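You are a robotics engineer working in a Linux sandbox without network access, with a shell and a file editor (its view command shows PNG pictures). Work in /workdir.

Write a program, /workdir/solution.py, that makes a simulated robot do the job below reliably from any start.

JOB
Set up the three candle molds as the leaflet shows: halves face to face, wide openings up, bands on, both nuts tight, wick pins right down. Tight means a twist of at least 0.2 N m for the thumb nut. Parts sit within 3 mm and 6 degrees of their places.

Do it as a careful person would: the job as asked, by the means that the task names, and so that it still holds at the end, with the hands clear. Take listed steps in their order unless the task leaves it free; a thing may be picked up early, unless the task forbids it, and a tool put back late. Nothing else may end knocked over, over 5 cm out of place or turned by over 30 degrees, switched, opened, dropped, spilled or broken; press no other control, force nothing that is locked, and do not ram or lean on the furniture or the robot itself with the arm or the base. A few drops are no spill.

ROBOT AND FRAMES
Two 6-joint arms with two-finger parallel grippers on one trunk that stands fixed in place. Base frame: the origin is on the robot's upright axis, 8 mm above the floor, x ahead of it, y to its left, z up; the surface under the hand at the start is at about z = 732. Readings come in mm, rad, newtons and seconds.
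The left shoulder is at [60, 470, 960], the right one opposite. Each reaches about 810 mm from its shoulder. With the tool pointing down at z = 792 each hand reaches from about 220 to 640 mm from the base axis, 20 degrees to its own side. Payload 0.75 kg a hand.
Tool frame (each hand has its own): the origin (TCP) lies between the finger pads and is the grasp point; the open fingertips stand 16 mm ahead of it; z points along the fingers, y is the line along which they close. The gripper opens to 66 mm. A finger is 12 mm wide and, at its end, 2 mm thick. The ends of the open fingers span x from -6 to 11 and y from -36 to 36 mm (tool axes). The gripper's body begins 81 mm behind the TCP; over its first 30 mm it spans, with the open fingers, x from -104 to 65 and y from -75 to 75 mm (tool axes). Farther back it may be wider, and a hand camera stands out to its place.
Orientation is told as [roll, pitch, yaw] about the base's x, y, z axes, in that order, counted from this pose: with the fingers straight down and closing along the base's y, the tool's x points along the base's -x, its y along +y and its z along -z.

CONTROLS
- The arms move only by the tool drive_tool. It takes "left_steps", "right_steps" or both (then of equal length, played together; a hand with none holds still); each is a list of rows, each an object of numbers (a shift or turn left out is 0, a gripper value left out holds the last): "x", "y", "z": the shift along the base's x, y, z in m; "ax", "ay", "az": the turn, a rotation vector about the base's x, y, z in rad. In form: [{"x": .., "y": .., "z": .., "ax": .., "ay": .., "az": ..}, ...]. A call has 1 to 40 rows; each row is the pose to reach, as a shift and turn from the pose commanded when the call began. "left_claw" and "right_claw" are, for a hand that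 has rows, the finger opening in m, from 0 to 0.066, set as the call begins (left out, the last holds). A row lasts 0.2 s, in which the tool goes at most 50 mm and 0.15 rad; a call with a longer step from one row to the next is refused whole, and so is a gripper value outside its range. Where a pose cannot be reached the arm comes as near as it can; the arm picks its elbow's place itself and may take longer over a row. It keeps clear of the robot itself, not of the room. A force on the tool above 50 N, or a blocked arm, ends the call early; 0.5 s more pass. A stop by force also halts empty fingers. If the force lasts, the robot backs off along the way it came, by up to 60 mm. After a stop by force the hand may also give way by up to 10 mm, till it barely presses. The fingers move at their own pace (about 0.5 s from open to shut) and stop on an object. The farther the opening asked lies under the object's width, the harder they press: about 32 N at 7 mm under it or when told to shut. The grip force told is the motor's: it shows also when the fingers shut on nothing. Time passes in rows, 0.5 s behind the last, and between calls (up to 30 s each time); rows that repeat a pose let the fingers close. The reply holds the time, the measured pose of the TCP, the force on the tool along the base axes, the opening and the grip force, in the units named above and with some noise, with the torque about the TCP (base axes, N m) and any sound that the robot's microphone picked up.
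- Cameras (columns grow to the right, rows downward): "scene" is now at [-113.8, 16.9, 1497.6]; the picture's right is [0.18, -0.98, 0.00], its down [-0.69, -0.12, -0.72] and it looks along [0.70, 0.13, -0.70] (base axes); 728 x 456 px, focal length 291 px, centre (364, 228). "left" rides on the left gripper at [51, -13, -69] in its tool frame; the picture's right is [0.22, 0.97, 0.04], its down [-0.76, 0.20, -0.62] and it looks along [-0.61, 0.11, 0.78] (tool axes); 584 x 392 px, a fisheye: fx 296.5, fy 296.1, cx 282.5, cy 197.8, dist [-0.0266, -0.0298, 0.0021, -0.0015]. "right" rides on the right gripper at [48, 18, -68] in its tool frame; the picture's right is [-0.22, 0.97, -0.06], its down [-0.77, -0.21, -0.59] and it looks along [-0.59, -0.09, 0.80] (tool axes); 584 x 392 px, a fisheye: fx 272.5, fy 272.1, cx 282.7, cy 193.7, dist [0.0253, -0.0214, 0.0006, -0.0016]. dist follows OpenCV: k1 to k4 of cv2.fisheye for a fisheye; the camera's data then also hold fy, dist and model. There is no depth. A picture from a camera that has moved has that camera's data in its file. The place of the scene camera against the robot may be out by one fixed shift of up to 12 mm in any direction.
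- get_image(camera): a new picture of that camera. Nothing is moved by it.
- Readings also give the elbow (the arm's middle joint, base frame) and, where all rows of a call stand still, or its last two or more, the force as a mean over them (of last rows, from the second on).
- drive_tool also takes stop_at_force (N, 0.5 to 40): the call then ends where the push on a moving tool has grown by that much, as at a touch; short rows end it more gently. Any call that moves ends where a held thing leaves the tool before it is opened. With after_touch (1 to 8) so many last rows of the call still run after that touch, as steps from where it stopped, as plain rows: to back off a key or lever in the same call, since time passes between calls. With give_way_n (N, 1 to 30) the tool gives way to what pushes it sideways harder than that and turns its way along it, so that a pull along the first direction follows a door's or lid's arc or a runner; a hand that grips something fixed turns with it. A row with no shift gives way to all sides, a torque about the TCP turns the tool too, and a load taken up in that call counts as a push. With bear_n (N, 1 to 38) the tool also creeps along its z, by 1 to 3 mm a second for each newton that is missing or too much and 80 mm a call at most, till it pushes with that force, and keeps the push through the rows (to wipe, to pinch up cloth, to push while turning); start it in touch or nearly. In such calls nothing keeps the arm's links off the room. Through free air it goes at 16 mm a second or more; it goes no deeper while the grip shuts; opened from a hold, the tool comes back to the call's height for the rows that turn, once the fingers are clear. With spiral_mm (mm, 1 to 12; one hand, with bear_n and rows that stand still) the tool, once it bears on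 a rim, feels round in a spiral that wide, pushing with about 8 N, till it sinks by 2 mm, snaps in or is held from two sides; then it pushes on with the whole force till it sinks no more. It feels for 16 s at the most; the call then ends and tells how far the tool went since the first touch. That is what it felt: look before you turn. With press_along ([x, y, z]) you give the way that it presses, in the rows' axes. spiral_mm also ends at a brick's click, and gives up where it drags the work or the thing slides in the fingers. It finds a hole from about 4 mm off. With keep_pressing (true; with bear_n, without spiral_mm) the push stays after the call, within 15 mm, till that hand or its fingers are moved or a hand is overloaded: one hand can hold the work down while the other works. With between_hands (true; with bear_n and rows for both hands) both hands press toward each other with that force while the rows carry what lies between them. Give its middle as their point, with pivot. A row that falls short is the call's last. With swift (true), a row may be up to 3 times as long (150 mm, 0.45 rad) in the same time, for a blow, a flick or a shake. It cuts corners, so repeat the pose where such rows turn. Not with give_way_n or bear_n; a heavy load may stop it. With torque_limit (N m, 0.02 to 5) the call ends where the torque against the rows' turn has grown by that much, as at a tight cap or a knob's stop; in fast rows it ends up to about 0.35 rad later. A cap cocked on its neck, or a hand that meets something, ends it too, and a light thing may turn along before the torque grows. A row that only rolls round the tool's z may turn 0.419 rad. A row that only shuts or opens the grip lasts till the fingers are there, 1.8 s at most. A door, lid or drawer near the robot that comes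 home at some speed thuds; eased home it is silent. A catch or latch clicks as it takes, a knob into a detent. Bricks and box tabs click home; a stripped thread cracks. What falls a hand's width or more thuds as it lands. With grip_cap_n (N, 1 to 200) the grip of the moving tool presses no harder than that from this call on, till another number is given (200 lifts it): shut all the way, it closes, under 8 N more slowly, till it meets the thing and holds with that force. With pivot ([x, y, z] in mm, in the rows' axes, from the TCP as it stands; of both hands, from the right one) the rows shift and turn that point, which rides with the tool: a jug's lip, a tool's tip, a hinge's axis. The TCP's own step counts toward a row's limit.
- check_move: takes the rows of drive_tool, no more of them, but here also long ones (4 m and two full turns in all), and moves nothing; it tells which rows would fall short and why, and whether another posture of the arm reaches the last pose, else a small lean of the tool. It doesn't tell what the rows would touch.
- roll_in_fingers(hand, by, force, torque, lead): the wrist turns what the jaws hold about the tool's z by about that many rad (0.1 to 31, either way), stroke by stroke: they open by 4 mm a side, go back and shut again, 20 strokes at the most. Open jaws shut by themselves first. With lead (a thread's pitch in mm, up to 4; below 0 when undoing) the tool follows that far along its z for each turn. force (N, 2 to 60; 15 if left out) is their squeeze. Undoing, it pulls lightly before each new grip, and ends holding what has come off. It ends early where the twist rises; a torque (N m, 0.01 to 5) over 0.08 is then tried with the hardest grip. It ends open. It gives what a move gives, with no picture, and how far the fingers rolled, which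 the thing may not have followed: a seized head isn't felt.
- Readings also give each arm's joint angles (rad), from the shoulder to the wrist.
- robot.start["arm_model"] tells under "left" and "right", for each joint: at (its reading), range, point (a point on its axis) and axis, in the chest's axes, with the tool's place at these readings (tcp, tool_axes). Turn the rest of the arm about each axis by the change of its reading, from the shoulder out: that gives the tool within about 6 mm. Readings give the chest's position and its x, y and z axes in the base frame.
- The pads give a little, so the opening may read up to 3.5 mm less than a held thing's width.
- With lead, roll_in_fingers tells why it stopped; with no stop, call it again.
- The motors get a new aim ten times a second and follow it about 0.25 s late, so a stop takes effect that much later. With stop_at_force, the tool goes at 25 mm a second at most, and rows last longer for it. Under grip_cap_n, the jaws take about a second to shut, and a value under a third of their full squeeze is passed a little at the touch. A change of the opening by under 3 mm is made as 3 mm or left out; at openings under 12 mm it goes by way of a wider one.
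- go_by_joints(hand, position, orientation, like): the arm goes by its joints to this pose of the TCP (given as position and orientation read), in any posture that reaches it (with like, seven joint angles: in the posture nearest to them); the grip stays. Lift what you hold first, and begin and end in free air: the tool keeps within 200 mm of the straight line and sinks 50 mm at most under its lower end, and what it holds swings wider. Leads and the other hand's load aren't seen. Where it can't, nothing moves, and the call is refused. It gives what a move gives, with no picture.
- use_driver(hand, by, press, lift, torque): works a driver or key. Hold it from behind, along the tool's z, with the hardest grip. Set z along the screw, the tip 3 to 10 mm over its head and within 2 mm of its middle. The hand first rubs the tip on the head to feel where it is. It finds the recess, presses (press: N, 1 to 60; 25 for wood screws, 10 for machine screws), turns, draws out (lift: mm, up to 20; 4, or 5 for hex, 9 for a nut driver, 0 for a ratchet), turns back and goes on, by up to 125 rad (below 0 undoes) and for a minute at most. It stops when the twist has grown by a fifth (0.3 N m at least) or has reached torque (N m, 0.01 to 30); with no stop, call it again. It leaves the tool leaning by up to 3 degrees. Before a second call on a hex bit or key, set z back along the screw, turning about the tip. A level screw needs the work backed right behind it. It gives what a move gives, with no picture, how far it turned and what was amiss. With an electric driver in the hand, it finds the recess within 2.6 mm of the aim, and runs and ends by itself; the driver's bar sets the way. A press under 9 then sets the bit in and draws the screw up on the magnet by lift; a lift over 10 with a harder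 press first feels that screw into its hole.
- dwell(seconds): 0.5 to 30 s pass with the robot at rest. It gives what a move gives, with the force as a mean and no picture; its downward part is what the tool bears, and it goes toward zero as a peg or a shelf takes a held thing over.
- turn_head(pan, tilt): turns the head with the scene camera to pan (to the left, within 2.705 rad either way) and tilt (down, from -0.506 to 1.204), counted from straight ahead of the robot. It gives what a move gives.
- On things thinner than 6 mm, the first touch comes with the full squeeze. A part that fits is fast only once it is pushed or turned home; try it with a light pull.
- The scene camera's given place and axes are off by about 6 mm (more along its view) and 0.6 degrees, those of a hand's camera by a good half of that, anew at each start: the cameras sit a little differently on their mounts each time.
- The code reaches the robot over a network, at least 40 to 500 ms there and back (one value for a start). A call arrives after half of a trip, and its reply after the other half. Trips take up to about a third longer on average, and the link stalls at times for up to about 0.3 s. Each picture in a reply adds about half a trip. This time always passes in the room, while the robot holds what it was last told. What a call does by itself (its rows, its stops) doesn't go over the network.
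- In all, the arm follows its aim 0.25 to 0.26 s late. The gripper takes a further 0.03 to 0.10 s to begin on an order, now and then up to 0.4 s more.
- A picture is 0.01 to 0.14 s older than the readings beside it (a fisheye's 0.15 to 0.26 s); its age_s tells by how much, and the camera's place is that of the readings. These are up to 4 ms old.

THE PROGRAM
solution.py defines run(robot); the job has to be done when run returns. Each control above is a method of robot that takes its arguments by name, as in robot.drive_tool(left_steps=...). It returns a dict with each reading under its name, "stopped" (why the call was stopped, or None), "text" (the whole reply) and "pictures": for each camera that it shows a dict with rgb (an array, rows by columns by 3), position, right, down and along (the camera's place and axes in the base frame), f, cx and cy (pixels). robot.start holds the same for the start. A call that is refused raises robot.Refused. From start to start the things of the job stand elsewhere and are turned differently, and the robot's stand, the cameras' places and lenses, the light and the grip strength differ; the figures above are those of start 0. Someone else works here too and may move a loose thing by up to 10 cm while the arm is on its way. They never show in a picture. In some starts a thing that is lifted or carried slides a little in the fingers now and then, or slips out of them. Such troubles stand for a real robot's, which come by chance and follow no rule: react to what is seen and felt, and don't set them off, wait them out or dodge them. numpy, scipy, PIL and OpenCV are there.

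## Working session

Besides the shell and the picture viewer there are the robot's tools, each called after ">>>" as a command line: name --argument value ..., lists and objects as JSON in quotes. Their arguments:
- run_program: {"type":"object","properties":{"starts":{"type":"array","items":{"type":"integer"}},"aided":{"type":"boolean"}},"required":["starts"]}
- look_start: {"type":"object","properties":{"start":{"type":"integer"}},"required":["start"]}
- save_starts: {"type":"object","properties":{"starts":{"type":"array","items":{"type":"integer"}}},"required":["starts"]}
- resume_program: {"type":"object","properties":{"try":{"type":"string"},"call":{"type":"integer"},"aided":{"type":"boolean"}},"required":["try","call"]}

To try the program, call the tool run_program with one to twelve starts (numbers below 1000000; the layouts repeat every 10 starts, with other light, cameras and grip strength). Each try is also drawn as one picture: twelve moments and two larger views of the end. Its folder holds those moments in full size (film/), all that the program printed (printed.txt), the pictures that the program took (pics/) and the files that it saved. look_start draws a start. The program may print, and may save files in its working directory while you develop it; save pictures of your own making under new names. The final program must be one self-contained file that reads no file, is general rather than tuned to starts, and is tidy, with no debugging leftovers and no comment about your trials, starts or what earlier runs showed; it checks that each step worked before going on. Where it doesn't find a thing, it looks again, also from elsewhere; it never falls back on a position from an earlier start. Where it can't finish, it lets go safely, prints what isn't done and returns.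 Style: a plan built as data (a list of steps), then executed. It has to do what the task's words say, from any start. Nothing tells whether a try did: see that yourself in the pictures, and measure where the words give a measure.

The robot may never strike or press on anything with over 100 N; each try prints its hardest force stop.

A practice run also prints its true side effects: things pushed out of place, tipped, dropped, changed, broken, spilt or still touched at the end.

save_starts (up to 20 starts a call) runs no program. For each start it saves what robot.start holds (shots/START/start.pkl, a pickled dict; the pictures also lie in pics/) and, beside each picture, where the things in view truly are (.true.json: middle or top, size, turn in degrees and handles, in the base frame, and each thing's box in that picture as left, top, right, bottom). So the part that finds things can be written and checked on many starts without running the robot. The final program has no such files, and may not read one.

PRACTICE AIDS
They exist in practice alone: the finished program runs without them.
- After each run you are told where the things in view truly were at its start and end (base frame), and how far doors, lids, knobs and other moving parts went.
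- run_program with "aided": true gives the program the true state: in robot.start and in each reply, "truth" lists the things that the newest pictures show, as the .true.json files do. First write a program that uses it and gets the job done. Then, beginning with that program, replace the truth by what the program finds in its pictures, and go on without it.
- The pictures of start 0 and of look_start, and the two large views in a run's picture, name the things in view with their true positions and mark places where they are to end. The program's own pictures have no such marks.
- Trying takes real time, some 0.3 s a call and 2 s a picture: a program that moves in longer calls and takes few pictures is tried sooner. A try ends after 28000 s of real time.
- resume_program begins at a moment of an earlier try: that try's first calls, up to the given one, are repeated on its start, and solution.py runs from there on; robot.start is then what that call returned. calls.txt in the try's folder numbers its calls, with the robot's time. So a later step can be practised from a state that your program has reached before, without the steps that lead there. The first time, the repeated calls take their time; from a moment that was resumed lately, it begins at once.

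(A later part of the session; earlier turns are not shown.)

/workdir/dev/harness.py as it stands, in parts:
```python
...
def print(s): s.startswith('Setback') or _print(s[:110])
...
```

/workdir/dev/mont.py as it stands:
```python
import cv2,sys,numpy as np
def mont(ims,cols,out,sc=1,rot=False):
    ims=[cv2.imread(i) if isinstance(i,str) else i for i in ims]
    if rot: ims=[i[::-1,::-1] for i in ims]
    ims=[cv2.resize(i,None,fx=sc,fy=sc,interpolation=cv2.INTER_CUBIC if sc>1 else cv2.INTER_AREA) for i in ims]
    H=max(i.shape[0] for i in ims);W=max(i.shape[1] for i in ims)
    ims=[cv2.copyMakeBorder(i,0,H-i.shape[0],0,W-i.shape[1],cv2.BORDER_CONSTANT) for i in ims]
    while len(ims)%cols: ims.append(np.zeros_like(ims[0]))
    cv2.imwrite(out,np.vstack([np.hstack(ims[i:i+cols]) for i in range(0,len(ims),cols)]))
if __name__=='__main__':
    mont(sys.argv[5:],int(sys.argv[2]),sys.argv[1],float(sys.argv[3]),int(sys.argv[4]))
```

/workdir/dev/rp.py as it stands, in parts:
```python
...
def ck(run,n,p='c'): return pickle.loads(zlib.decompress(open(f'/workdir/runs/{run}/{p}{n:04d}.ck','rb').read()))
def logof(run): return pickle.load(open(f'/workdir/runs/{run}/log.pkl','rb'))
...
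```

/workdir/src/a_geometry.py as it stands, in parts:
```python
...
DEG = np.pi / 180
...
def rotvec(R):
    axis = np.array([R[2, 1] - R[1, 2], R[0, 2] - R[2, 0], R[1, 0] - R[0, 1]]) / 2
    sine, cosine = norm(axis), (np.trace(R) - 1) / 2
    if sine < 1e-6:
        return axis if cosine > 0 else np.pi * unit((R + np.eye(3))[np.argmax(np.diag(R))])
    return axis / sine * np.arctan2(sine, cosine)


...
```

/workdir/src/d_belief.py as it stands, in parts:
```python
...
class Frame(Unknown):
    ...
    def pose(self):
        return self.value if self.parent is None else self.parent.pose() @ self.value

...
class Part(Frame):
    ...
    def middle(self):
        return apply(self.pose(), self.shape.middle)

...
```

```bash
cd /workdir && awk '$1>=150 && $1<=385' runs/030_start42/trace.txt | grep -v -E "doubt|turns|width" | cut -c1-170 | grep -n "" | sed -n '1,200p' | cut -d: -f2- | tail -135
```

```text
153 445s ===== holding cpu 71
154 445s   look left base:0.72/1 *half:0.94/0
156 451s   look left base:0.84/1 *half:0.85/0 nut:0.46/0
160 457s   settled [-1.6 -7.6 13.8 -1.6 -7.7 13.7] attempt 1
161 458s   sink [0.1 -7.4 8.8 0.1 -7.5 9.0]
162 460s   sink [-0.2 -7.3 4.3 -0.2 -7.3 4.3]
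163 462s   sink [0.5 -6.2 0.0 0.5 -6.1 0.1]
166 467s   home [0.5 0.3 0.4 0.5 0.1 0.2]
169 471s   look left base:0.72/0 *half:0.97/0
169 471s   sits half [0.6 0.0 0.1 0.6 -0.2 -0.1] [0.3 0.3 -0.3]
169 471s ===== 4 stand the right rear half in the base cpu 71
171 478s   look left base:0.84/1 *half:0.94/1
173 487s   look left *half:0.93/1
177 495s ===== holding cpu 76
178 495s   look left *half:0.91/0
180 502s   look left base:0.95/0 *half:0.91/0
182 505s   settle miss 3.12 attempt 1 [-0.5 -7.4 4.7 -2.5 -2.6 -1.7]
184 508s   settled [-0.2 -7.2 16.5 -0.2 -7.2 16.5] attempt 1
185 510s   sink [0.5 -7.4 8.9 0.5 -7.5 9.2]
186 512s   sink [1.0 -6.0 8.5 1.0 -6.0 8.8]
191 518s   settled [0.1 -6.4 19.6 0.1 -6.2 19.7] attempt 2
192 521s   sink [-0.3 -6.4 8.0 -0.3 -6.3 8.2]
193 522s   sink [0.1 -6.5 -0.8 0.1 -6.4 -0.5]
196 528s   home [0.9 0.2 -0.7 0.9 -0.1 -0.7]
199 532s   look left base:0.97/0 *half:0.96/0
199 532s   sits half [0.8 0.0 -0.8 0.8 -0.2 -0.9] [0.2 0.2 -0.2]
199 532s ===== 5 stand the left front half against it cpu 77
201 539s   look left *half:0.96/1
203 548s   look left *half:0.76/2
209 558s ===== holding cpu 81
210 558s   look left *half:0.86/1
213 569s   look left base:0.92/0 *half:0.98/1
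215 575s   look right base:0.96/0 *half:0.92/1
218 586s   look right base:0.89/0 *half:0.92/1
222 596s   settled [-0.1 -0.1 16.5 -0.1 -0.1 16.6] attempt 1
223 598s   sink [-0.8 -0.6 5.6 -0.8 -0.6 5.7]
224 600s   sink [-0.1 0.2 -0.6 -0.1 0.6 -0.5]
225 602s   home [0.1 0.7 -0.6 0.1 1.0 -0.6]
228 606s   look left base:0.95/1 *half:0.82/0
228 606s   sits half [-0.4 -0.6 -0.6 -0.4 -1.1 -0.3] [0.7 -0.4 -0.7]
228 606s ===== 6 stand the middle front half against it cpu 83
230 613s   look left *half:0.98/0
232 622s   look left *half:0.96/0
236 629s ===== holding cpu 85
237 629s   look left *half:0.88/0
240 641s   look left base:0.80/10 half:0.53/5 *half:0.63/7
241 641s   look left base:0.76/8 half:0.53/5 *half:0.65/1
243 648s   look right base:0.91/2 *half:0.85/11 half:0.56/11
246 662s   look right base:0.93/1 *half:0.74/6
248 672s   settled [-0.0 0.6 17.2 -0.0 0.5 17.1] attempt 1
249 674s   sink [0.9 0.7 15.8 0.9 0.5 15.8]
253 679s   settled [-0.6 0.1 15.7 -0.6 -0.0 15.9] attempt 2
254 681s   sink [2.1 -0.3 11.0 2.1 -0.5 10.8]
256 683s   look left base:0.72/4 half:0.55/7 half:0.59/24 *half:0.53/2
257 683s   look left base:0.74/1 half:0.54/7 half:0.59/30 *half:0.63/9
259 693s   look right base:0.80/1 half:0.46/1 *half:0.66/1
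262 710s   look right base:0.85/0 half:0.47/0 *half:0.69/1
266 723s   settled [-0.0 0.0 16.6 -0.0 -0.2 16.6] attempt 3
267 726s   sink [0.3 -1.5 11.2 0.3 -1.5 10.8]
270 730s   settled [-0.2 0.3 15.5 -0.2 0.1 15.5] attempt 4
271 732s   sink [-0.7 -1.0 6.9 -0.7 -0.8 6.9]
272 733s   sink [1.4 -1.1 1.9 1.4 -1.0 1.7]
273 735s   home [2.5 -0.7 1.6 2.5 -0.5 1.1]
276 739s   look left base:0.75/2 half:0.20/9 *half:0.41/4
278 746s   look left base:0.76/2 half:0.14/4 *half:0.60/2
278 746s   sits half [-0.5 -2.5 0.0 -0.5 -2.3 -0.3] [-1.1 0.3 0.3]
278 746s ===== 7 stand the right front half against it cpu 91
280 752s   look left *half:0.95/0
282 762s   direct 0 stopover 0.43 take 0.70
284 775s   look left *half:0.96/0
291 785s   look left *half:0.90/0
291 785s put down half [455.4 457.4 739.0]
294 799s   look left *half:0.94/0
297 805s   rests at -0.68 up 1.00
301 812s   look left *half:0.92/0
304 825s   look left *half:1.00/1
308 833s ===== holding cpu 104
309 833s   look left *half:0.96/0
311 840s   look left base:0.76/1 half:0.50/1 half:0.30/4 half:0.36/6 *half:0.92/0
313 849s   look right base:0.75/0 half:0.60/44 half:0.47/1 *half:0.74/1 half:0.50/0
318 864s   settled [-0.9 0.1 15.5 -0.9 0.1 15.5] attempt 1
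319 866s   sink [3.5 0.5 12.0 3.5 0.6 11.6]
323 871s   settled [-0.0 0.2 16.2 -0.0 -0.0 16.1] attempt 2
324 873s   sink [0.4 0.5 10.8 0.4 0.6 10.7]
326 874s   look left base:0.79/0 half:0.25/8 half:0.45/11 *half:0.88/0 half:0.50/4
330 880s   settled [-0.1 0.3 15.9 -0.1 0.5 15.9] attempt 3
331 882s   sink [-0.7 0.2 9.8 -0.7 0.3 9.7]
334 886s   settled [0.0 0.6 16.8 0.0 0.6 16.7] attempt 4
335 888s   sink [0.5 0.5 8.6 0.5 0.6 8.4]
336 890s   sink [0.3 0.5 1.6 0.3 0.7 1.6]
337 891s   home [0.4 0.6 -0.4 0.4 0.8 -0.5]
340 895s   look left base:0.79/0 half:0.30/2 half:0.41/13 *half:0.91/0
340 895s   sits half [-0.3 -1.1 -0.4 -0.3 -1.0 -0.4] [0.3 0.1 0.1]
340 895s ===== 8 slide the left band on cpu 105
342 904s   look right *band:0.91/2
344 916s   look right pin:0.40/0 *band:0.94/2
349 925s ===== holding cpu 112
350 925s   look right *band:0.97/0
353 938s   look right base:0.83/0 half:0.22/16 *band:0.93/0 half:0.38/16
357 944s   settled [0.5 1.0 28.4 0.5 0.9 28.5] attempt 1
358 946s   sink [-0.2 0.2 22.0 -0.2 0.1 21.9]
361 950s   settled [-0.7 -0.0 28.4 -0.7 -0.0 28.4] attempt 2
362 952s   sink [-0.7 -0.2 23.1 -0.7 -0.3 22.9]
364 953s   look right base:0.89/0 half:0.24/14 *band:0.96/0 half:0.39/9
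368 959s   settled [-1.1 -0.5 30.4 -1.1 -0.5 30.1] attempt 3
369 961s   sink [-1.6 1.5 25.3 -1.6 1.5 24.9]
372 965s   settled [0.2 -0.4 28.2 0.2 -0.4 28.2] attempt 4
373 967s   sink [-0.7 1.3 24.6 -0.7 1.4 24.5]
375 968s   look right base:0.87/1 half:0.27/7 *band:0.97/0 half:0.35/6
377 971s   settled [-0.9 -0.2 27.4 -0.9 -0.2 27.6] attempt 5
378 973s   sink [0.5 -1.7 18.2 0.5 -1.8 18.3]
379 975s   sink [0.2 -1.5 12.7 0.2 -1.5 12.6]
380 977s   sink [-2.9 0.3 10.7 -2.9 0.1 9.9]
382 980s   settle miss 4.43 attempt 0 [-0.6 -0.6 3.4 0.4 3.4 -1.4]
383 982s   settle miss 3.15 attempt 1 [0.6 1.5 -1.0 1.0 3.7 -1.0]
385 984s   settled [-0.4 -1.2 32.6 -0.4 -1.1 32.5] attempt 6
```

```bash
cd /workdir && python3 dev/mont.py v/m.jpg 3 0.55 0 runs/030_start42/o0{237,240,243,246,256,259,262,276,278}.jpg; awk '$1>=228 && $1<=250' runs/030_start42/trace.txt | cut -c1-200
```

```text
228 606s   look left base:0.95/1 *half:0.82/0
228 606s   sits half [-0.4 -0.6 -0.6 -0.4 -1.1 -0.3] [0.7 -0.4 -0.7]
228 606s ===== 6 stand the middle front half against it cpu 83
230 613s   look left *half:0.98/0
230 613s   turns half 0.97 by 0 lead 0.11 up 1.00
230 613s pick half [709.3 277.2 784.5] left rating 0.39 lean 40.00 width 42.90 camera below
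232 622s   look left *half:0.96/0
235 628s   width 42.00 of 42.90
236 629s ===== holding cpu 85
237 629s   look left *half:0.88/0
240 641s   look left base:0.80/10 half:0.53/5 *half:0.63/7
241 641s   look left base:0.76/8 half:0.53/5 *half:0.65/1
241 641s   doubt 3.04 [-1.0 -0.0] at [-2.6 -6.1 20.3 -2.4 -1.9 21.2]
243 648s   look right base:0.91/2 *half:0.85/11 half:0.56/11
243 648s   doubt 0.87 [-1.0 -0.3] at [-3.3 -8.5 19.9 -3.2 -6.6 20.6]
246 662s   look right base:0.93/1 *half:0.74/6
246 662s   doubt 0.57 [-0.8 -0.6] at [-3.0 -8.1 20.4 -3.0 -7.5 21.0]
248 672s   settled [-0.0 0.6 17.2 -0.0 0.5 17.1] attempt 1
249 674s   sink [0.9 0.7 15.8 0.9 0.5 15.8]
```

View /workdir/v/m.jpg

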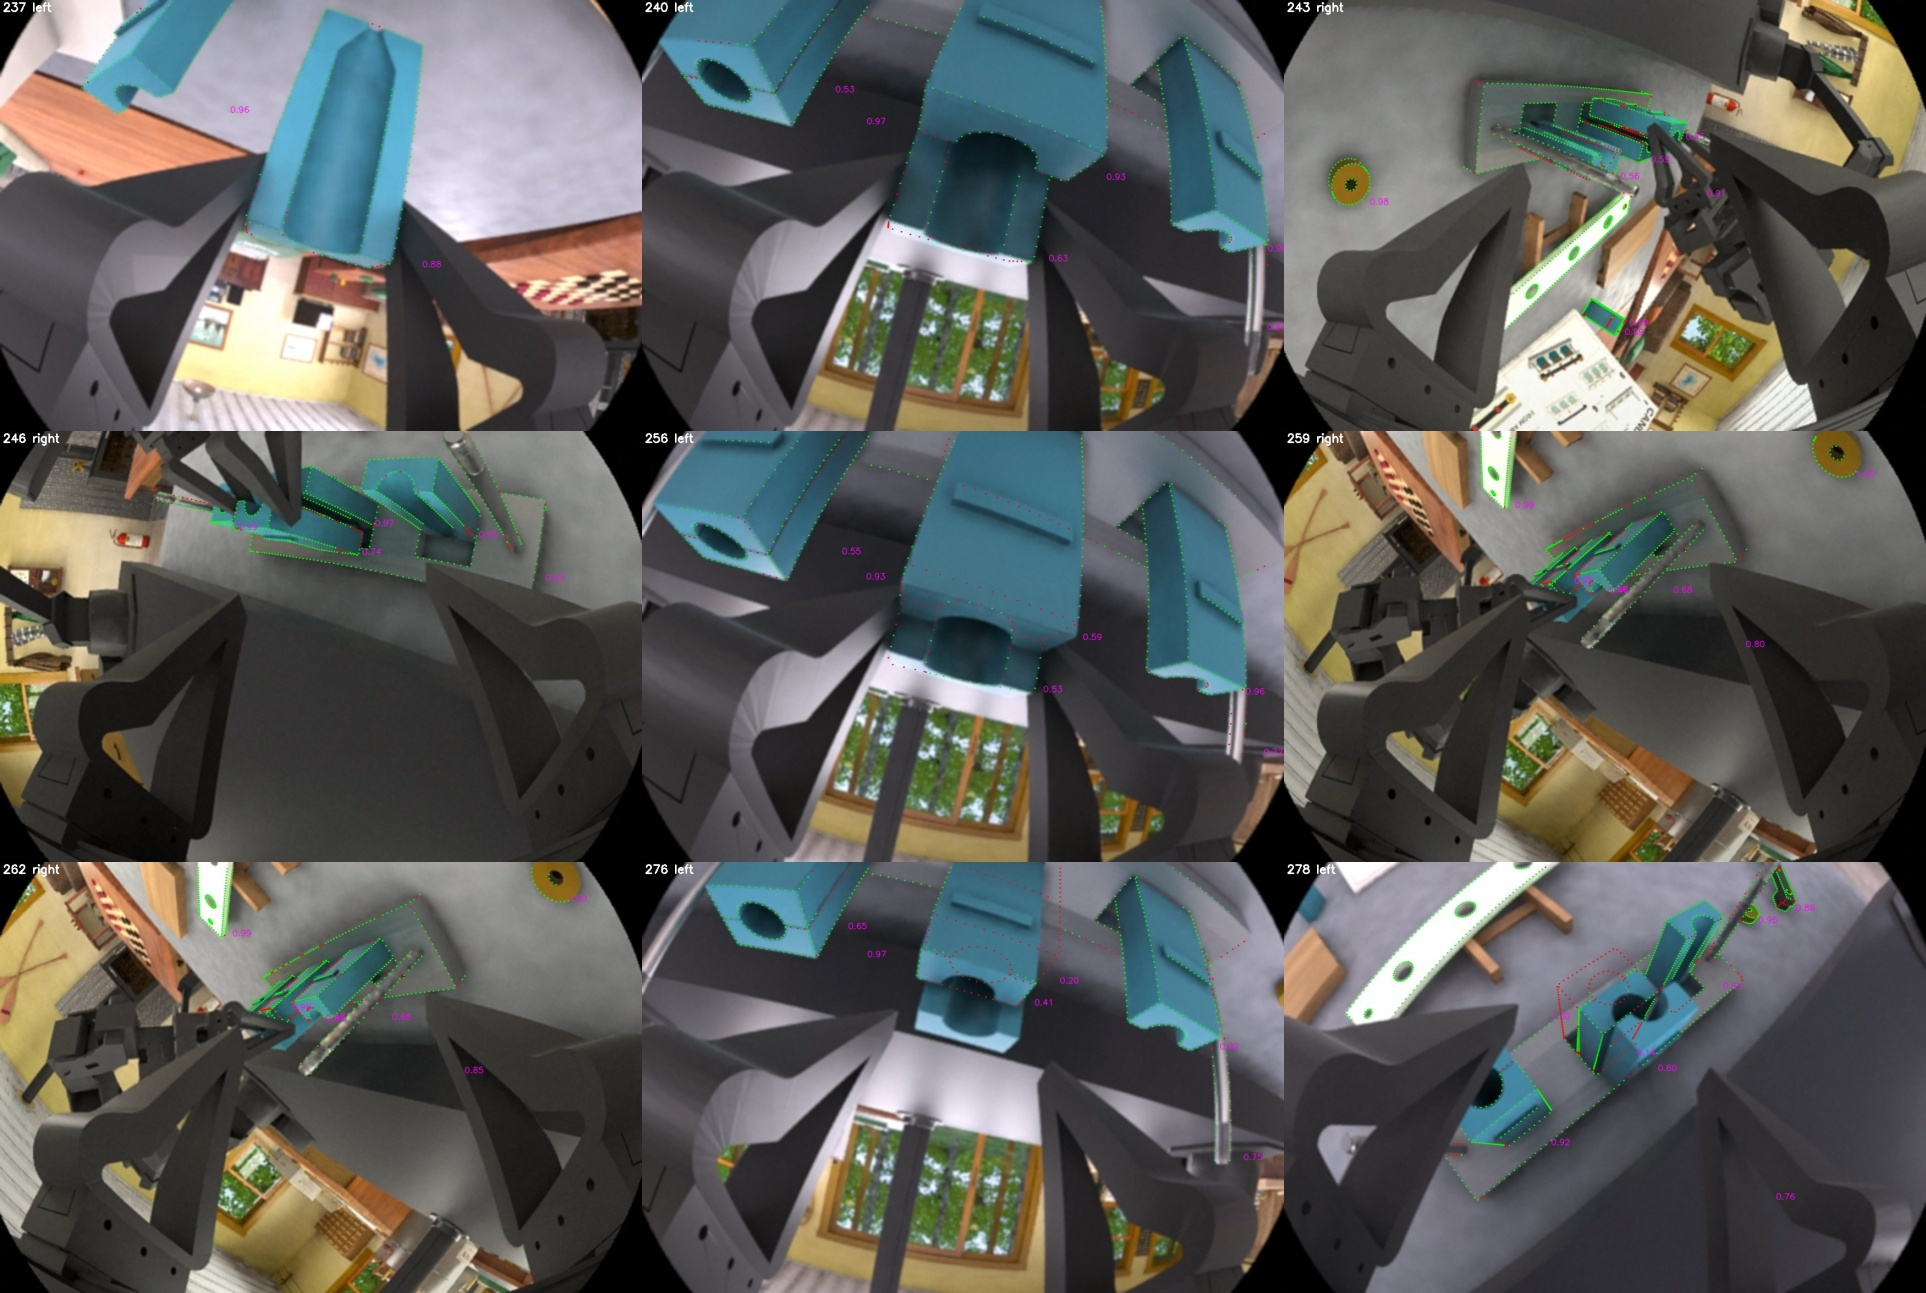

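```bash
cd /workdir && cat > dev/t_tmp.py <<'E'
from rp import *
run='030_start42'
for name,k,r,n in logof(run):
    if 232<=n<=280 and r.get('truth'):
        H=[t for t in r['truth'] if 'half' in t['name'] and abs(t['centre'][1]-15)<35 and t['centre'][0]<320 or t['name']=='mold base']
        print(n,name[:5],*[f"{t['name'][-6:]}{[int(v) for v in t['centre']]} y{t['yaw']:.0f} t{t['tilt']:.0f}" for t in H])
for n in (240,241,243,246,256,259,276):
    j=ck(run,n,'l'); p=j.focus
    print(n,'in hand',p.value[:3,3],rotvec(p.value[:3,:3])/DEG,'mid',p.middle(),'tilt',p.pose()[:2,2]/DEG, 'base',j.base.middle())
E
cd dev && python3 t_tmp.py; cat ../src/c_vision.py | sed -n '60,230p'
```

```text
232 get_i d base[264, 12, 814] y-90 t0 d half[276, 11, 793] y-90 t0
233 drive d base[264, 12, 814] y-90 t0 d half[276, 11, 793] y-90 t0
234 drive d base[264, 12, 814] y-90 t0 d half[276, 11, 793] y-90 t0
235 drive d base[264, 12, 814] y-90 t0 d half[276, 11, 793] y-90 t0
236 drive d base[264, 12, 814] y-90 t0 d half[276, 11, 793] y-90 t0
237 get_i d base[264, 12, 814] y-90 t0 d half[276, 11, 793] y-90 t0
238 drive d base[264, 12, 814] y-90 t0 d half[244, 11, 923] y89 t0 d half[276, 11, 793] y-90 t0
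239 drive d base[264, 12, 814] y-90 t0 d half[244, 12, 816] y90 t1 d half[276, 11, 793] y-90 t0
240 get_i d base[264, 12, 814] y-90 t0 d half[244, 13, 815] y90 t1 d half[276, 11, 793] y-90 t0
241 get_i d base[264, 12, 814] y-90 t0 d half[244, 13, 815] y90 t1 d half[276, 11, 793] y-90 t0
242 drive d base[264, 12, 814] y-90 t0 d half[244, 13, 814] y90 t1 d half[276, 11, 793] y-90 t0
243 get_i d base[264, 12, 814] y-90 t0 d half[244, 13, 814] y90 t1 d half[276, 11, 793] y-90 t0
244 drive d base[264, 12, 814] y-90 t0 d half[244, 13, 814] y90 t1 d half[276, 11, 793] y-90 t0
245 drive d base[264, 12, 814] y-90 t0 d half[244, 13, 814] y90 t1 d half[276, 11, 793] y-90 t0
246 get_i d base[264, 12, 814] y-90 t0 d half[244, 13, 814] y90 t1 d half[276, 11, 793] y-90 t0
247 drive d base[264, 12, 814] y-90 t0 d half[244, 13, 814] y90 t1 d half[276, 11, 793] y-90 t0
248 drive d base[264, 12, 814] y-90 t0 d half[253, 10, 811] y91 t1 d half[276, 11, 793] y-90 t0
249 drive d base[264, 12, 814] y-90 t0 d half[253, 9, 810] y91 t1 d half[276, 11, 793] y-90 t0
250 drive d base[264, 12, 814] y-90 t0 d half[252, 12, 810] y90 t1 d half[276, 11, 793] y-91 t0
251 drive d base[264, 12, 814] y-90 t0 d half[253, 9, 809] y90 t1 d half[276, 10, 793] y-90 t1
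252 drive d base[264, 12, 814] y-90 t0 d half[252, 11, 811] y90 t1 d half[276, 11, 793] y-90 t0
253 drive d base[264, 12, 814] y-90 t0 d half[253, 11, 810] y90 t1 d half[276, 11, 793] y-90 t0
254 drive d base[264, 12, 814] y-90 t0 d half[253, 8, 805] y91 t2 d half[276, 10, 793] y-90 t1
255 drive d base[264, 12, 814] y-90 t0 d half[253, 9, 810] y90 t1 d half[275, 11, 798] y-91 t1
256 get_i d base[264, 12, 814] y-90 t0 d half[253, 9, 810] y90 t1 d half[275, 11, 798] y-91 t1
257 get_i d base[264, 12, 814] y-90 t0 d half[253, 9, 810] y90 t1 d half[275, 11, 798] y-91 t1
258 drive d base[264, 12, 814] y-90 t0 d half[253, 9, 810] y90 t1 d half[275, 11, 798] y-91 t1
259 get_i d base[264, 12, 814] y-90 t0 d half[253, 9, 810] y90 t1 d half[275, 11, 798] y-91 t1
260 drive d base[264, 12, 814] y-90 t0 d half[253, 9, 810] y90 t1 d half[275, 11, 798] y-91 t1
261 drive d base[264, 12, 814] y-90 t0 d half[253, 9, 810] y90 t1 d half[275, 11, 798] y-91 t1
262 get_i d base[264, 12, 814] y-90 t0 d half[253, 9, 810] y90 t1 d half[275, 11, 798] y-91 t1
263 drive d base[264, 12, 814] y-90 t0 d half[253, 9, 810] y90 t1 d half[275, 11, 798] y-91 t1
264 drive d base[264, 12, 814] y-90 t0 d half[235, 11, 819] y90 t2 d half[258, 13, 807] y-91 t0
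265 drive d base[264, 12, 814] y-90 t0 d half[233, 11, 819] y90 t2 d half[256, 12, 808] y-91 t0
266 drive d base[264, 12, 814] y-90 t0 d half[233, 10, 821] y90 t2 d half[256, 11, 809] y-91 t0
267 drive d base[264, 12, 814] y-90 t0 d half[232, 10, 815] y90 t2 d half[255, 12, 805] y-91 t0
268 drive d base[264, 12, 814] y-90 t0 d half[236, 12, 822] y90 t2 d half[259, 13, 813] y-91 t0
269 drive d base[264, 12, 814] y-90 t0 d half[232, 10, 820] y90 t2 d half[255, 11, 810] y-91 t0
270 drive d base[264, 12, 814] y-90 t0 d half[233, 10, 820] y90 t2 d half[256, 12, 810] y-91 t0
271 drive d base[264, 12, 814] y-90 t0 d half[232, 11, 811] y90 t2 d half[255, 12, 801] y-91 t0
272 drive d base[264, 12, 814] y-90 t0 d half[232, 9, 806] y90 t2 d half[259, 11, 793] y-90 t0
273 drive d base[264, 12, 814] y-90 t0 d half[232, 8, 806] y90 t2 d half[259, 11, 793] y-90 t1
274 drive d base[264, 12, 814] y-90 t0 d half[233, 7, 805] y89 t0 d half[258, 11, 793] y-90 t0
275 drive d base[264, 12, 814] y-90 t0 d half[233, 7, 805] y89 t0 d half[258, 11, 793] y-90 t0
276 get_i d base[264, 12, 814] y-90 t0 d half[233, 7, 805] y89 t0 d half[258, 11, 793] y-90 t0
277 drive d base[264, 12, 814] y-90 t0 d half[233, 7, 805] y89 t0 d half[258, 11, 793] y-90 t0
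278 get_i d base[264, 12, 814] y-90 t0 d half[233, 7, 805] y89 t0 d half[258, 11, 793] y-90 t0
279 drive d base[264, 12, 814] y-90 t0 d half[233, 7, 805] y89 t0 d half[258, 11, 793] y-90 t0
280 get_i d base[264, 12, 814] y-90 t0 d half[233, 7, 805] y89 t0 d half[258, 11, 793] y-90 t0
240 in hand [50.01  0.18 69.97] [ 103.77 -104.25  -37.71] mid [244.79  13.85 816.26] tilt [-1.04  0.16] base [264.26  13.1  814.39]
241 in hand [55.01 -1.04 67.11] [ 102.75 -100.69  -42.69] mid [246.94  14.51 814.34] tilt [-5.34 -0.8 ] base [265.13  13.24 814.52]
243 in hand [54.44 -1.35 68.2 ] [107.09 -98.65 -42.91] mid [246.16  15.82 812.32] tilt [-3.98 -0.82] base [265.38  13.13 814.7 ]
246 in hand [51.62 -1.11 69.55] [ 105.56 -102.53  -39.89] mid [244.63  15.53 813.35] tilt [-1.65 -0.79] base [264.74  12.91 814.62]
256 in hand [51.08 -0.79 69.57] [ 104.01 -104.06  -38.86] mid [253.3   12.   809.49] tilt [-0.01  0.03] base [264.51  12.84 814.63]
259 in hand [72.31 -2.67 67.05] [ 104.53 -105.19  -39.36] mid [272.03  12.47 798.31] tilt [ 0.69 -0.92] base [264.46  13.22 814.44]
276 in hand [  2.54 -10.34   9.51] [ -1.07  -0.24 179.72] mid [252.38  11.14 794.23] tilt [-0.18  0.72] base [264.37  13.11 814.35]
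                strength = np.maximum(steps @ mix, 0) / full * ramp(inside, level - 0.1, level + 0.02)
            else:
                strength = np.maximum.reduce(cv2.split(np.abs(steps))) / 0.15
            self.responses[look, direction] = np.pad((255 * strength / (strength + 0.6)).astype("u1"), 2 * WIDEST_SHIFT)
        return self.responses[look, direction]


def hidden(points, solids, margin=0.0, short=0.0):
    """Which points lie behind one of the solids (all in the camera frame)."""
    result = np.zeros(len(points), bool)
    ends = 1 - short / norm(points, axis=1)
    for solid in solids:
        rate = solid.planes[:, :3] @ points.T + 1e-9
        cross = (margin - solid.planes[:, 3:]) / rate
        enter = np.where(rate < 0, cross, 0).max(0)
        leave = np.where(rate > 0, cross, 9).min(0)
        result |= np.maximum(enter, 0) < np.minimum(leave, ends)
    return result


def in_the_way(solids, points):
    """Those of the solids that may hide one of the points (all in the camera frame)."""
    rays = unit(points)
    return [solid for solid in solids
            if solid.centre @ solid.centre - max(0, (rays @ solid.centre).max()) ** 2 < (solid.radius + 15) ** 2]


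class Outline:
    """The edge points of a shape that show in a view when it lies at T in the camera frame."""

    def __init__(self, view, shape, T, screens=()):
        sight = unit(inverse(T)[:3, 3] - shape.points)
        side = unit(np.cross(shape.along, sight))
        curved = shape.radius != 0
        local = shape.points + side * shape.radius[:, None]
        first, second = (sight * shape.first).sum(1), (sight * shape.second).sum(1)
        points = apply(T, local)
        keep = np.flatnonzero(curved | (np.maximum(first, second) > 0.03))
        keep = keep[~hidden(points[keep], [solid.placed(T) for solid in shape.solids], -0.3)]
        facing = len(keep)
        keep = keep[view.shows(points[keep])]
        keep = keep[~hidden(points[keep], screens, 0.6, 3.0)]
        self.count, self.share = len(keep), len(keep) / max(facing, 1)
        self.local, points, looks = local[keep], points[keep], shape.looks[keep]
        self.border = (curved | (np.minimum(first, second) < 0.03))[keep] | (looks == HOLLOW)
        self.looks = np.where(self.border, looks, PLAIN)
        self.pixels = view.project(points)
        slide = np.stack([view.project(points + 0.01 * axis) - self.pixels for axis in T[:3, :3].T], -1) / 0.01
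        along = np.einsum("nij,nj->ni", slide, shape.along[keep])
        outward = np.where(curved[:, None], side * shape.radius[:, None],
                           np.where(((first > second) | (shape.looks == HOLLOW))[:, None], shape.second, shape.first))
        self.normals = unit(along[:, ::-1] * (1, -1))
        across = np.einsum("ni,nij->nj", self.normals, slide)
        flip = np.where((across * outward[keep]).sum(1) < 0, -1.0, 1.0)[:, None]
        self.normals, across = self.normals * flip, across * flip
        self.jacobian = np.c_[across, np.cross(self.local, across)]
        self.flow = np.concatenate([slide, np.cross(self.local[:, None], slide)], -1)
        self.length = np.minimum(norm(along, axis=1) * shape.length[keep], 10)
        self.weight = self.length * np.where(self.border & (looks != STEEL), 1, 0.35)

    def scores(self, view, span):
        """How well the outline lies on edges when shifted by up to span pixels down and right."""
        directions = np.rint(heading(self.normals.T) * DIRECTIONS / (2 * np.pi)).astype(int) % DIRECTIONS
        corners = np.rint(self.pixels).astype(int) + 2 * WIDEST_SHIFT - span
        total = np.zeros((2 * span + 1, 2 * span + 1), np.uint16)
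        picks = np.searchsorted(np.cumsum(self.weight), (np.arange(80) + 0.5) / 80 * self.weight.sum())
        for (col, row), look, direction in zip(corners[picks].tolist(), self.looks[picks], directions[picks]):
            total += view.response(look, direction)[row:row + len(total), col:col + len(total)]
        return total / (255.0 * len(picks))

    def edges(self, view, reach):
        """The likeliest edges across each point: their offsets (pixels) and their quality."""
        offsets = np.arange(-reach - 3, reach + 4)
        line = self.pixels[:, None] + offsets[:, None] * self.normals[:, None]
        beside = (self.normals[:, ::-1] * (1, -1) * np.minimum(self.length / 3, 2)[:, None])[:, None]
        rgb = sum(view.sample(view.rgb, line + k * beside) for k in (-1, 0, 1)) / 3
        slope = norm(rgb[:, 3:-1] - rgb[:, 1:-3], axis=2)
        before, here, after = slope[:, :-2], slope[:, 1:-1], slope[:, 2:]
        mix, level, full = np.split(CUES[self.looks], (3, 4), axis=1)
        tone = np.einsum("nkc,nc->nk", view.sample(view.tones, line), mix)
        inner, outer = tone[:, 1:-5], tone[:, 5:-1]
        cue = ramp(inner, level - 0.1, level + 0.02) * (0.1 + 0.9 * ramp(inner - outer, 0, full))
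        quality = ramp(here, 2.5, 12) * np.where(mix.any(1)[:, None], cue, 1) * ((here >= before) & (here > after))
        best = np.argsort(-quality * (1 + here / (here + 40)), axis=1)[:, :4]
        exact = offsets[3:-3] + 0.5 * (after - before) / np.maximum(2 * here - before - after, 1e-6)
        return np.take_along_axis(np.clip(exact, -99, 99), best, 1), np.take_along_axis(quality, best, 1)


class Fit:
    """A shape's pose in the camera frame, refined from a guess by pulling its outline onto edges.

    score is the share of the outline that lies on fitting edges, extent the outline's length in pixels,
    share how much of it is in plain sight, and information the inverse covariance from the picture alone.
    """

    def __init__(self, view, shape, prior, cov, screens, start=None, reach=6):
        self.T = prior if start is None else start
        self.score = self.extent = self.share = self.surprise = 0.0
        stiffness = block_diag(np.linalg.inv(cov), 1 / 0.25 ** 2)
        for width, blurs in ((reach + 3, np.geomspace(reach / 1.6, 1.2, 6)), (4, (1.5, 1.2, 1)), (3, (0.9, 0.8, 0.8))):
            outline = Outline(view, shape, self.T, screens)
            if outline.count < 8:
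                return
            offsets, quality = outline.edges(view, width)
            J = np.c_[outline.jacobian, outline.border]
            strayed = np.r_[log(inverse(prior) @ self.T), 0]
            step = np.zeros(7)
            for blur in blurs:
                pull = quality * np.exp(-0.5 * ((offsets - (J @ step)[:, None]) / blur) ** 2)
                sharp = pull ** 2 + 1e-12
                target = (sharp * offsets).sum(1) / sharp.sum(1)
                found = pull.max(1)
                weight = outline.weight * found / (found + 0.25) / 2.0
                normal, right = (J.T * weight) @ J, (J.T * weight) @ target
                step = np.linalg.solve(normal + stiffness, right - stiffness @ strayed)
            self.T = self.T @ exp(step)
        right = right - normal @ step - stiffness[6] * step[6]
        through = normal[:6, 6] / (normal[6, 6] + stiffness[6, 6])
        self.information = normal[:6, :6] - np.outer(through, normal[6, :6])
        self.gradient = right[:6] - through * right[6]
        self.extent, self.share = outline.weight.sum(), outline.share
        self.score = outline.weight @ np.minimum(1.3 * found, 1) / self.extent
        strayed = log(inverse(prior) @ self.T)
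        self.surprise = strayed @ stiffness[:6, :6] @ strayed
        self.outline, self.found = outline, found  # DEV

    def merit(self):
        return self.score - 0.004 * self.surprise

    def good(self):
        return self.merit() > KEEP_SCORE and self.surprise < 30


def peaks(scores, least):
    """The shifts (right, down) at which a square map of scores has peaks, best first, with their scores."""
    rows, cols = np.nonzero((scores == ndimage.maximum_filter(scores, 5)) & (scores > least))
    return [(np.array([cols[i], rows[i]]) - len(scores) // 2, scores[rows[i], cols[i]])
            for i in np.argsort(-scores[rows, cols])]


def match(view, shape, prior, cov, screens, restarts=0):
    """The best fit within what the covariance allows: from shifts across the picture, then from random poses."""
    screens = in_the_way(screens, apply(prior, shape.points))
    outline = Outline(view, shape, prior, screens)
    if outline.count < 8:
        return Fit(view, shape, prior, cov, screens)
    flow = outline.flow.mean(0)
    wander = flow @ cov @ flow.T + 0.25 * np.eye(2)
    gain = cov @ flow.T @ np.linalg.inv(wander)
    left = np.einsum("ni,ij,nj->n", outline.jacobian, cov - gain @ flow @ cov, outline.jacobian)
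    reach = int(np.clip(2 + 1.5 * np.sqrt(left.mean()), 3, 12))
    span = int(min(3.5 * np.sqrt(wander.diagonal().max()), WIDEST_SHIFT))
    starts = [prior]
    if span > 3:
        shifts = np.stack(np.meshgrid(*[np.arange(-span, span + 1)] * 2), -1)
        scores = outline.scores(view, span) - 0.004 * (shifts @ np.linalg.inv(wander) * shifts).sum(-1)
        starts = [prior @ exp(gain @ shift) for shift, _ in peaks(scores, scores.max() - 0.1 - span / 1000)[:4 + span // 10]]
    best = max((Fit(view, shape, prior, cov, screens, start, reach) for start in starts), key=Fit.merit)
    for number, step in enumerate(chance.multivariate_normal(np.zeros(6), cov, restarts, check_valid="ignore")):
        if best.score > 0.95 - 0.3 * number / restarts:
            break
        start, width = (prior @ exp(step * (number > 0)), reach) if number % 2 == 0 else (best.T @ exp(step / 5), 3)
        best = max(best, Fit(view, shape, prior, cov, screens, start, width if number else 3), key=Fit.merit)
    return best


def search(view, camera, shape, rests, spots, screens):
    """Poses, likeliest first, in which a shape may rest over the spots; rests are its poses over the origin."""
    to_camera, guesses = inverse(camera), []
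    mix, level = CUES[shape.look, :3], CUES[shape.look, 3]
    coloured = ndimage.maximum_filter(view.tones @ mix > level, 21 if shape.look == BROWN else 5)
```

```bash
cd /workdir && sed -n '95,236p' src/b_shapes.py; grep -n "class Grip" -A75 src/g_room.py | cut -d- -f2- | head -100
```

```text
        shape = Shape(self.look, self.step)
        shape.along, shape.first, shape.second = (rows[:, i:i + 3] for i in (3, 6, 9))
        shape.points, shape.radius, shape.length = scale * rows[:, :3], scale * rows[:, 12], scale * rows[:, 13]
        shape.looks = rows[:, 14].astype(int)
        shape.solids = [solid.placed(np.eye(4), scale) for solid in self.solids]
        shape.corners = np.vstack([solid.corners for solid in shape.solids] or [shape.points])
        shape.low, shape.high = shape.corners.min(0), shape.corners.max(0)
        shape.middle, shape.mark = (shape.low + shape.high) / 2, shape.points[shape.looks == self.look].mean(0)
        return shape


def base_shape():
    shape = Shape(PLAIN, 5)
    shape.box((-150, -36, 0), (150, 36, BASE_TOP))
    shape.erase(lambda x, y, z: z == 0)
    for x in SOCKETS:
        shape.frame((x - 21.6, -19.6), (x + 21.6, 19.6), BASE_TOP, 1, -1, HOLLOW)
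    for x in STUDS:
        shape.rod(x, BASE_TOP, STUD_TOP, 4, STEEL)
    return shape


def half_shape():
    """The groove faces -y; the ledge for the band is on the back."""
    shape = Shape(BLUE, 3)
    shape.box((-21, -9.5, 0), (21, 9.5, 90))
    shape.erase(lambda x, y, z: z > 89 and y < 0 and abs(x) < 11.5)
    shape.rim((0, -9.5, 90), 11, 1, -1, PLAIN, np.pi)
    for x in (-11, 11):
        shape.edge((x, -9.5, 30), (x, -9.5, 89), -Y, -Y, PLAIN)
    shape.edge((-16, 12.5, 66), (16, 12.5, 66), Y, Y, PLAIN)
    shape.solids.append(block((-16, 9.5, 60), (16, 12.5, 66)))
    return shape


def band_shape():
    shape = Shape(BROWN, 4)
    shape.box((-24.8, -22.9, 0), (24.8, 22.9, 14), solid=False)
    shape.frame((-21.8, -19.9), (21.8, 19.9), 14, 1, -1)
    shape.frame((-21.8, -19.9), (21.8, 19.9), 0, -1, -1, PLAIN)
    for side in (-1, 1):
        shape.solids += [block((-24.8, side * 19.9, 0), (24.8, side * 22.9, 14)),
                         block((side * 21.8, -22.9, 0), (side * 24.8, 22.9, 14))]
    return shape


def plate_shape():
    shape = Shape(WHITE, 5)
    shape.box((-150, -26, 0), (150, 26, 8))
    shape.step = 2.5
    for x in SOCKETS + STUDS:
        shape.rim((x, 0, 8), 4.4 if x in STUDS else 10.5, 1, -1, HOLLOW)
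    return shape


def bridge_shape():
    shape = Shape(BLACK, 4)
    shape.box((-150, -8, 14), (150, 8, 26))
    for x in STUDS:
        shape.box((x - 12, -8, 0), (x + 12, 8, 14))
    shape.erase(lambda x, y, z: z == 14 and 122 < abs(x) < 149)
    for x in SOCKETS + STUDS:
        shape.rim((x, 0, 26), 4.4 if x in STUDS else 2.3, 1, -1, PLAIN)
    return shape


def nut_shape():
    shape = Shape(BRASS, 2.5)
    shape.rod(0, 3, 14, 14)
    shape.rim((0, 0, 3), 14, -1)
    shape.rim((0, 0, 14), 14, 1)
    shape.rim((0, 0, 14), 4, 1, -1, PLAIN)
    shape.rod(0, 0, 3, 8, PLAIN)
    shape.rim((0, 0, 0), 8, -1, 1, PLAIN)
    shape.rim((0, 0, 0), 4, -1, -1, PLAIN)
    return shape


def pin_shape():
    shape = Shape(RED, 2.5)
    shape.rod(0, 123, 137, 7.5)
    shape.rim((0, 0, 122.6), 7.3, -1)
    shape.rim((0, 0, 137.3), 7.2, 1)
    shape.rod(0, 2, 123, 1.5, STEEL)
    return shape


# One finger in the tool frame, y counted outward from the edge with which it grips.
TIP = np.array([3.2, 0.0, 15.25])
FINGER = (
    [(8.1, 0, 15.25), (-1.7, 0, 15.25), (8.1, 2.1, 15.25), (-1.7, 2.1, 15.25), (19.3, 5.5, -40), (19.3, 26.3, -40),
     (-26.5, 6.9, -54), (-21.5, 26.3, -40), (-21, 7, -81), (-21, 27, -81), (21, 7, -81), (21, 27, -81)],
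    [(x, y, z) for y in (6, 27) for x, z in ((19, -38), (26, -44), (28.5, -51), (26, -58), (19, -61))],
)
FINGERS = [(side, Solid(np.array(piece) * (1, side, 1))) for side in (-1, 1) for piece in FINGER]
HAND_BODY = [block((-32, -75, -115), (32, 75, -81)), block((-40, -50, -230), (40, 50, -110)),
             block((-104, -25, -150), (0, 25, -81)), block((30, -30, -115), (66, 30, -60))]

# The robot's trunk, and the slab on which its arms stand.
TRUNK = block((-400, -150, 600), (-150, 150, 1600))
SLAB = block((-300, -650, 600), (186, 650, 833))
SLAB_EDGE = balls(np.linspace((186, -650, 833), (186, 650, 833), 130), 0)


def hand_solids(opening):
    return [solid.placed(pose(side * opening / 2 * Y)) for side, solid in FINGERS] + HAND_BODY


def fingers_shape(opening):
    """The edges of both fingers that a hand camera sees against the background."""
    shape = Shape(BLACK, 2.0)
    corners = np.array([(8.1, 0, 15.25), (-1.67, 0, 15.23), (-25.09, 6.52, -50),
                        (8.1, 2.11, 15.25), (16.21, 19.73, -25)])
    for side in (-1, 1):
        front, back, root, outer, flank = (corners + (0, opening / 2, 0)) * (1, side, 1)
        inward = unit((0, -side, -0.1))
        shape.edge(front, back, inward, Z)
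        shape.edge(back, root, inward, unit((-1, 0, 0.35)))
        shape.edge(outer, flank, unit((1, 0, 0.2)), unit((0, side, 0.43)))
    return shape.scaled()


def turns(axis, *degrees):
    return [rot(d * DEG * np.asarray(axis)) for d in degrees]


# count: how many there are; yaws: the headings to try; rests: which ways up it may lie, from upright to upside down;
# lean, raised: how far (degrees, mm) it may tilt or lie above the table; twins: turns that look much alike.
Kind = namedtuple("Kind", "shape count yaws rests lean raised twins")
AS_IS, ROLLS, FLIPS = turns(X, 0), turns(X, 0, 90, -90, 180), turns(X, 180) + turns(Y, 180)
KINDS = {
    "plate": Kind(plate_shape(), 1, range(0, 180, 3), AS_IS, 2, 20, AS_IS),
    "bridge": Kind(bridge_shape(), 1, range(0, 180, 3), ROLLS, 2, 10, ROLLS),
    "base": Kind(base_shape(), 1, range(0, 180, 3), AS_IS, 0.1, 0.2, AS_IS),
    "half": Kind(half_shape(), 6, range(0, 360, 20), turns(X, 0, 90, -90) + turns(Y, 90, -90, 180), 2, 8,
                 turns(Z, *range(0, 360, 20)) + FLIPS),
    "pin": Kind(pin_shape(), 3, range(0, 360, 5), turns(X, 0, 87), 3, 15, AS_IS),
    "nut": Kind(nut_shape(), 2, range(0, 360, 20), turns(X, 0, 90, 180), 4, 10, turns(X, 0, 180)),
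    "band": Kind(band_shape(), 3, range(0, 180, 10), turns(X, 0, 90) + turns(Y, 90), 6, 10,
                 turns(Z, *range(0, 180, 30))),
}
LOOSE_KINDS = [name for name in KINDS if name != "base"]
30:class Grip:
    """A way to hold a part: the tool is turned by R in the part's frame, with its point tip at the part's point."""

    def __init__(self, point, R, tip, width, merit):
        self.point, self.R, self.reach, self.width, self.merit = np.array(point, float), R, R @ tip, width, merit

    def tool(self, T, scale, nearly=4 * DEG):
        """The tool's pose for a part at T; a part that seems nearly level is taken as level."""
        up = T[:3, :3] @ np.round(T[2, :3])
        R = (rot(np.cross(up, Z)) if angle(up, Z) < nearly else np.eye(3)) @ T[:3, :3]
        return pose(apply(T, scale * self.point) - R @ self.reach, R @ self.R)


def grips(points, headings, width, leans, merit=1.0, depth=0, camera_above=1.0, ways=(1, -1), tip=TIP, sides=AS_IS):
    """Grips in which the fingers close along a heading and their tips pass a point by some depth.

    They lean either way, with the camera on either side, and count less the farther they are from the first lean.
    """
    both_ways = sorted({way * lean for lean in leans for way in ways})
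    return [Grip(point, side @ rot((across - 90) * DEG * Z) @ rot(lean * DEG * Y) @ TOOL_DOWN @ rot(roll * DEG * Z),
                 tip - depth * Z, width,
                 merit * (1 - abs(abs(lean) - leans[0]) / 200) * (camera_above if lean * (roll - 90) < 0 else 1))
            for side, point, across, lean, roll in itertools.product(sides, points, headings, both_ways, (0, 180))]


# fitting: grips in which a part can be put in its place; others: grips that only do for moving it;
# alike: turns that leave it the same; lift: how far it is first raised; keys: the points that have to line up;
# play: how far (mm, degrees) it may lie from the middle of its seat.
Handling = namedtuple("Handling", "fitting others alike lift keys play")
HANDLING = {
    "half": Handling(
        grips([(0, 0, 70)], [0], 42, (25, 32, 15, 40, 0), camera_above=0.8)
        + grips([(-16, 0, 70), (16, 0, 70)], [90], 19, (0, 15, 30), 0.6),
        grips([(0, 0, 72)], [0], 42, (55, 68, 80), 0.9, depth=5)
        + grips([(0, 0, 72)], [-24, 24], 46, (55, 68, 80), 0.6, depth=12)
        + grips([(0, 0, 72)], [-45, 45], 43, (68, 55, 80), 0.4, depth=18)
        + grips([(-16, 0, 72), (16, 0, 72)], [90], 19, (45, 55, 68, 80), 0.7)
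        + grips([(-16, 0, 76), (16, 0, 76)], [78, 102], 20, (35, 50), 0.5)
        + grips([(0, 0, 45), (0, 0, 15)], [0], 42, (90, 65, 120, 150), 0.4, depth=5)
        + grips([(-16, 0, 15), (16, 0, 15)], [90], 19, (90, 65, 120, 150), 0.3),
        AS_IS, 40, [(-21, 0, 0), (21, 0, 0)], ((0.5, 0.4, 0.3), (0.5, 0.4, 0.7))),
    "band": Handling(
        grips([(0, 0, 4)], [90], 45.8, (0, 12, 24, 33)) + grips([(0, 0, 4)], [0], 49.6, (0, 12, 24, 33)),
        grips([(0, -21.4, 4), (0, 21.4, 4)], [90], 3, (0, 20, 35), 0.5)
        + grips([(-23.3, 0, 4), (23.3, 0, 4)], [0], 3, (0, 20, 35), 0.5)
        + grips([(0, 0, 7)], [90], 45.8, (40, 46), 0.4) + grips([(0, 0, 7)], [0], 49.6, (40, 46), 0.4),
        turns(Z, 0, 180), 30, [(-21, 0, 0), (21, 0, 0)], ((0.9, 0.8, 0.4), 1)),
    "plate": Handling(
        grips([(0, 0, -4)], [90], 52, (0, 10, 20, 28, 35)) + grips([(0, 0, 1.5)], [90], 52, (0, 10, 20, 28, 35), 0.7),
        grips([(-45, 0, 1.5), (45, 0, 1.5)], [90], 52, (0, 20, 35), 0.2),
        turns(Z, 0, 180), 30, [(x, 0, 0) for x in STUDS], (0.4, (0.4, 0.1, 0.15))),
    "bridge": Handling(
        grips([(0, 0, 10)], [90], 16, (0, 10, 20, 28, 35)),
        grips([(-45, 0, 10), (45, 0, 10)], [90], 16, (0, 20, 35), 0.2)
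        + grips([(-95, 0, 8), (95, 0, 8)], [90], 16, (0, 20, 35), 0.06)
        + grips([(-60, 0, 20), (60, 0, 20)], [90], 14, (20, 0, 35), 0.3, depth=4, sides=turns(X, 90, -90, 180)),
        turns(Z, 0, 180), 30, [(x, 0, 0) for x in STUDS], (0.4, (0.4, 0.1, 0.15))),
    "nut": Handling(
        grips([(0, 0, 4.5)], [90], 28, [0], tip=TIP * Z)[:1],
        grips([(0, 0, 6)], [90], 28, (15, 28, 36), 0.9, ways=[1])
        + grips([(0, 0, 8.5)], [90], 28, (45, 50, 135, 130, 180), 0.5, ways=[1]),
        turns(Z, *range(0, 360, 30)), 30, [(0, 0, 0)], (0.3, 1)),
    "pin": Handling(
        grips([(0, 0, 129)], [90], 15, (15, 30, 45, 60, 75), depth=4, ways=[1]),
        grips([(0, 0, 130)], [90], 15, (90, 115), 0.4, depth=4, ways=[1])
        + grips([(0, 0, 100), (0, 0, 65)], [90], 3, (90, 65, 115), 0.1, depth=4, ways=[1])
        + grips([(0, 0, 30)], [90], 3, (90, 65, 115), 0.05, depth=3, ways=[1]),
        turns(Z, *range(0, 360, 15)), 45, [(0, 0, 0)], (0.5, 0.4)),
}


@lru_cache(None)
def odd_grips(name):
    """Makeshift grips for a part that lies badly: the usual ones, swung, askew and shifted at random."""
    handling, shape, found = HANDLING[name], KINDS[name].shape.scaled(), []
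    cloud = balls(shape.points, np.abs(shape.radius))
```

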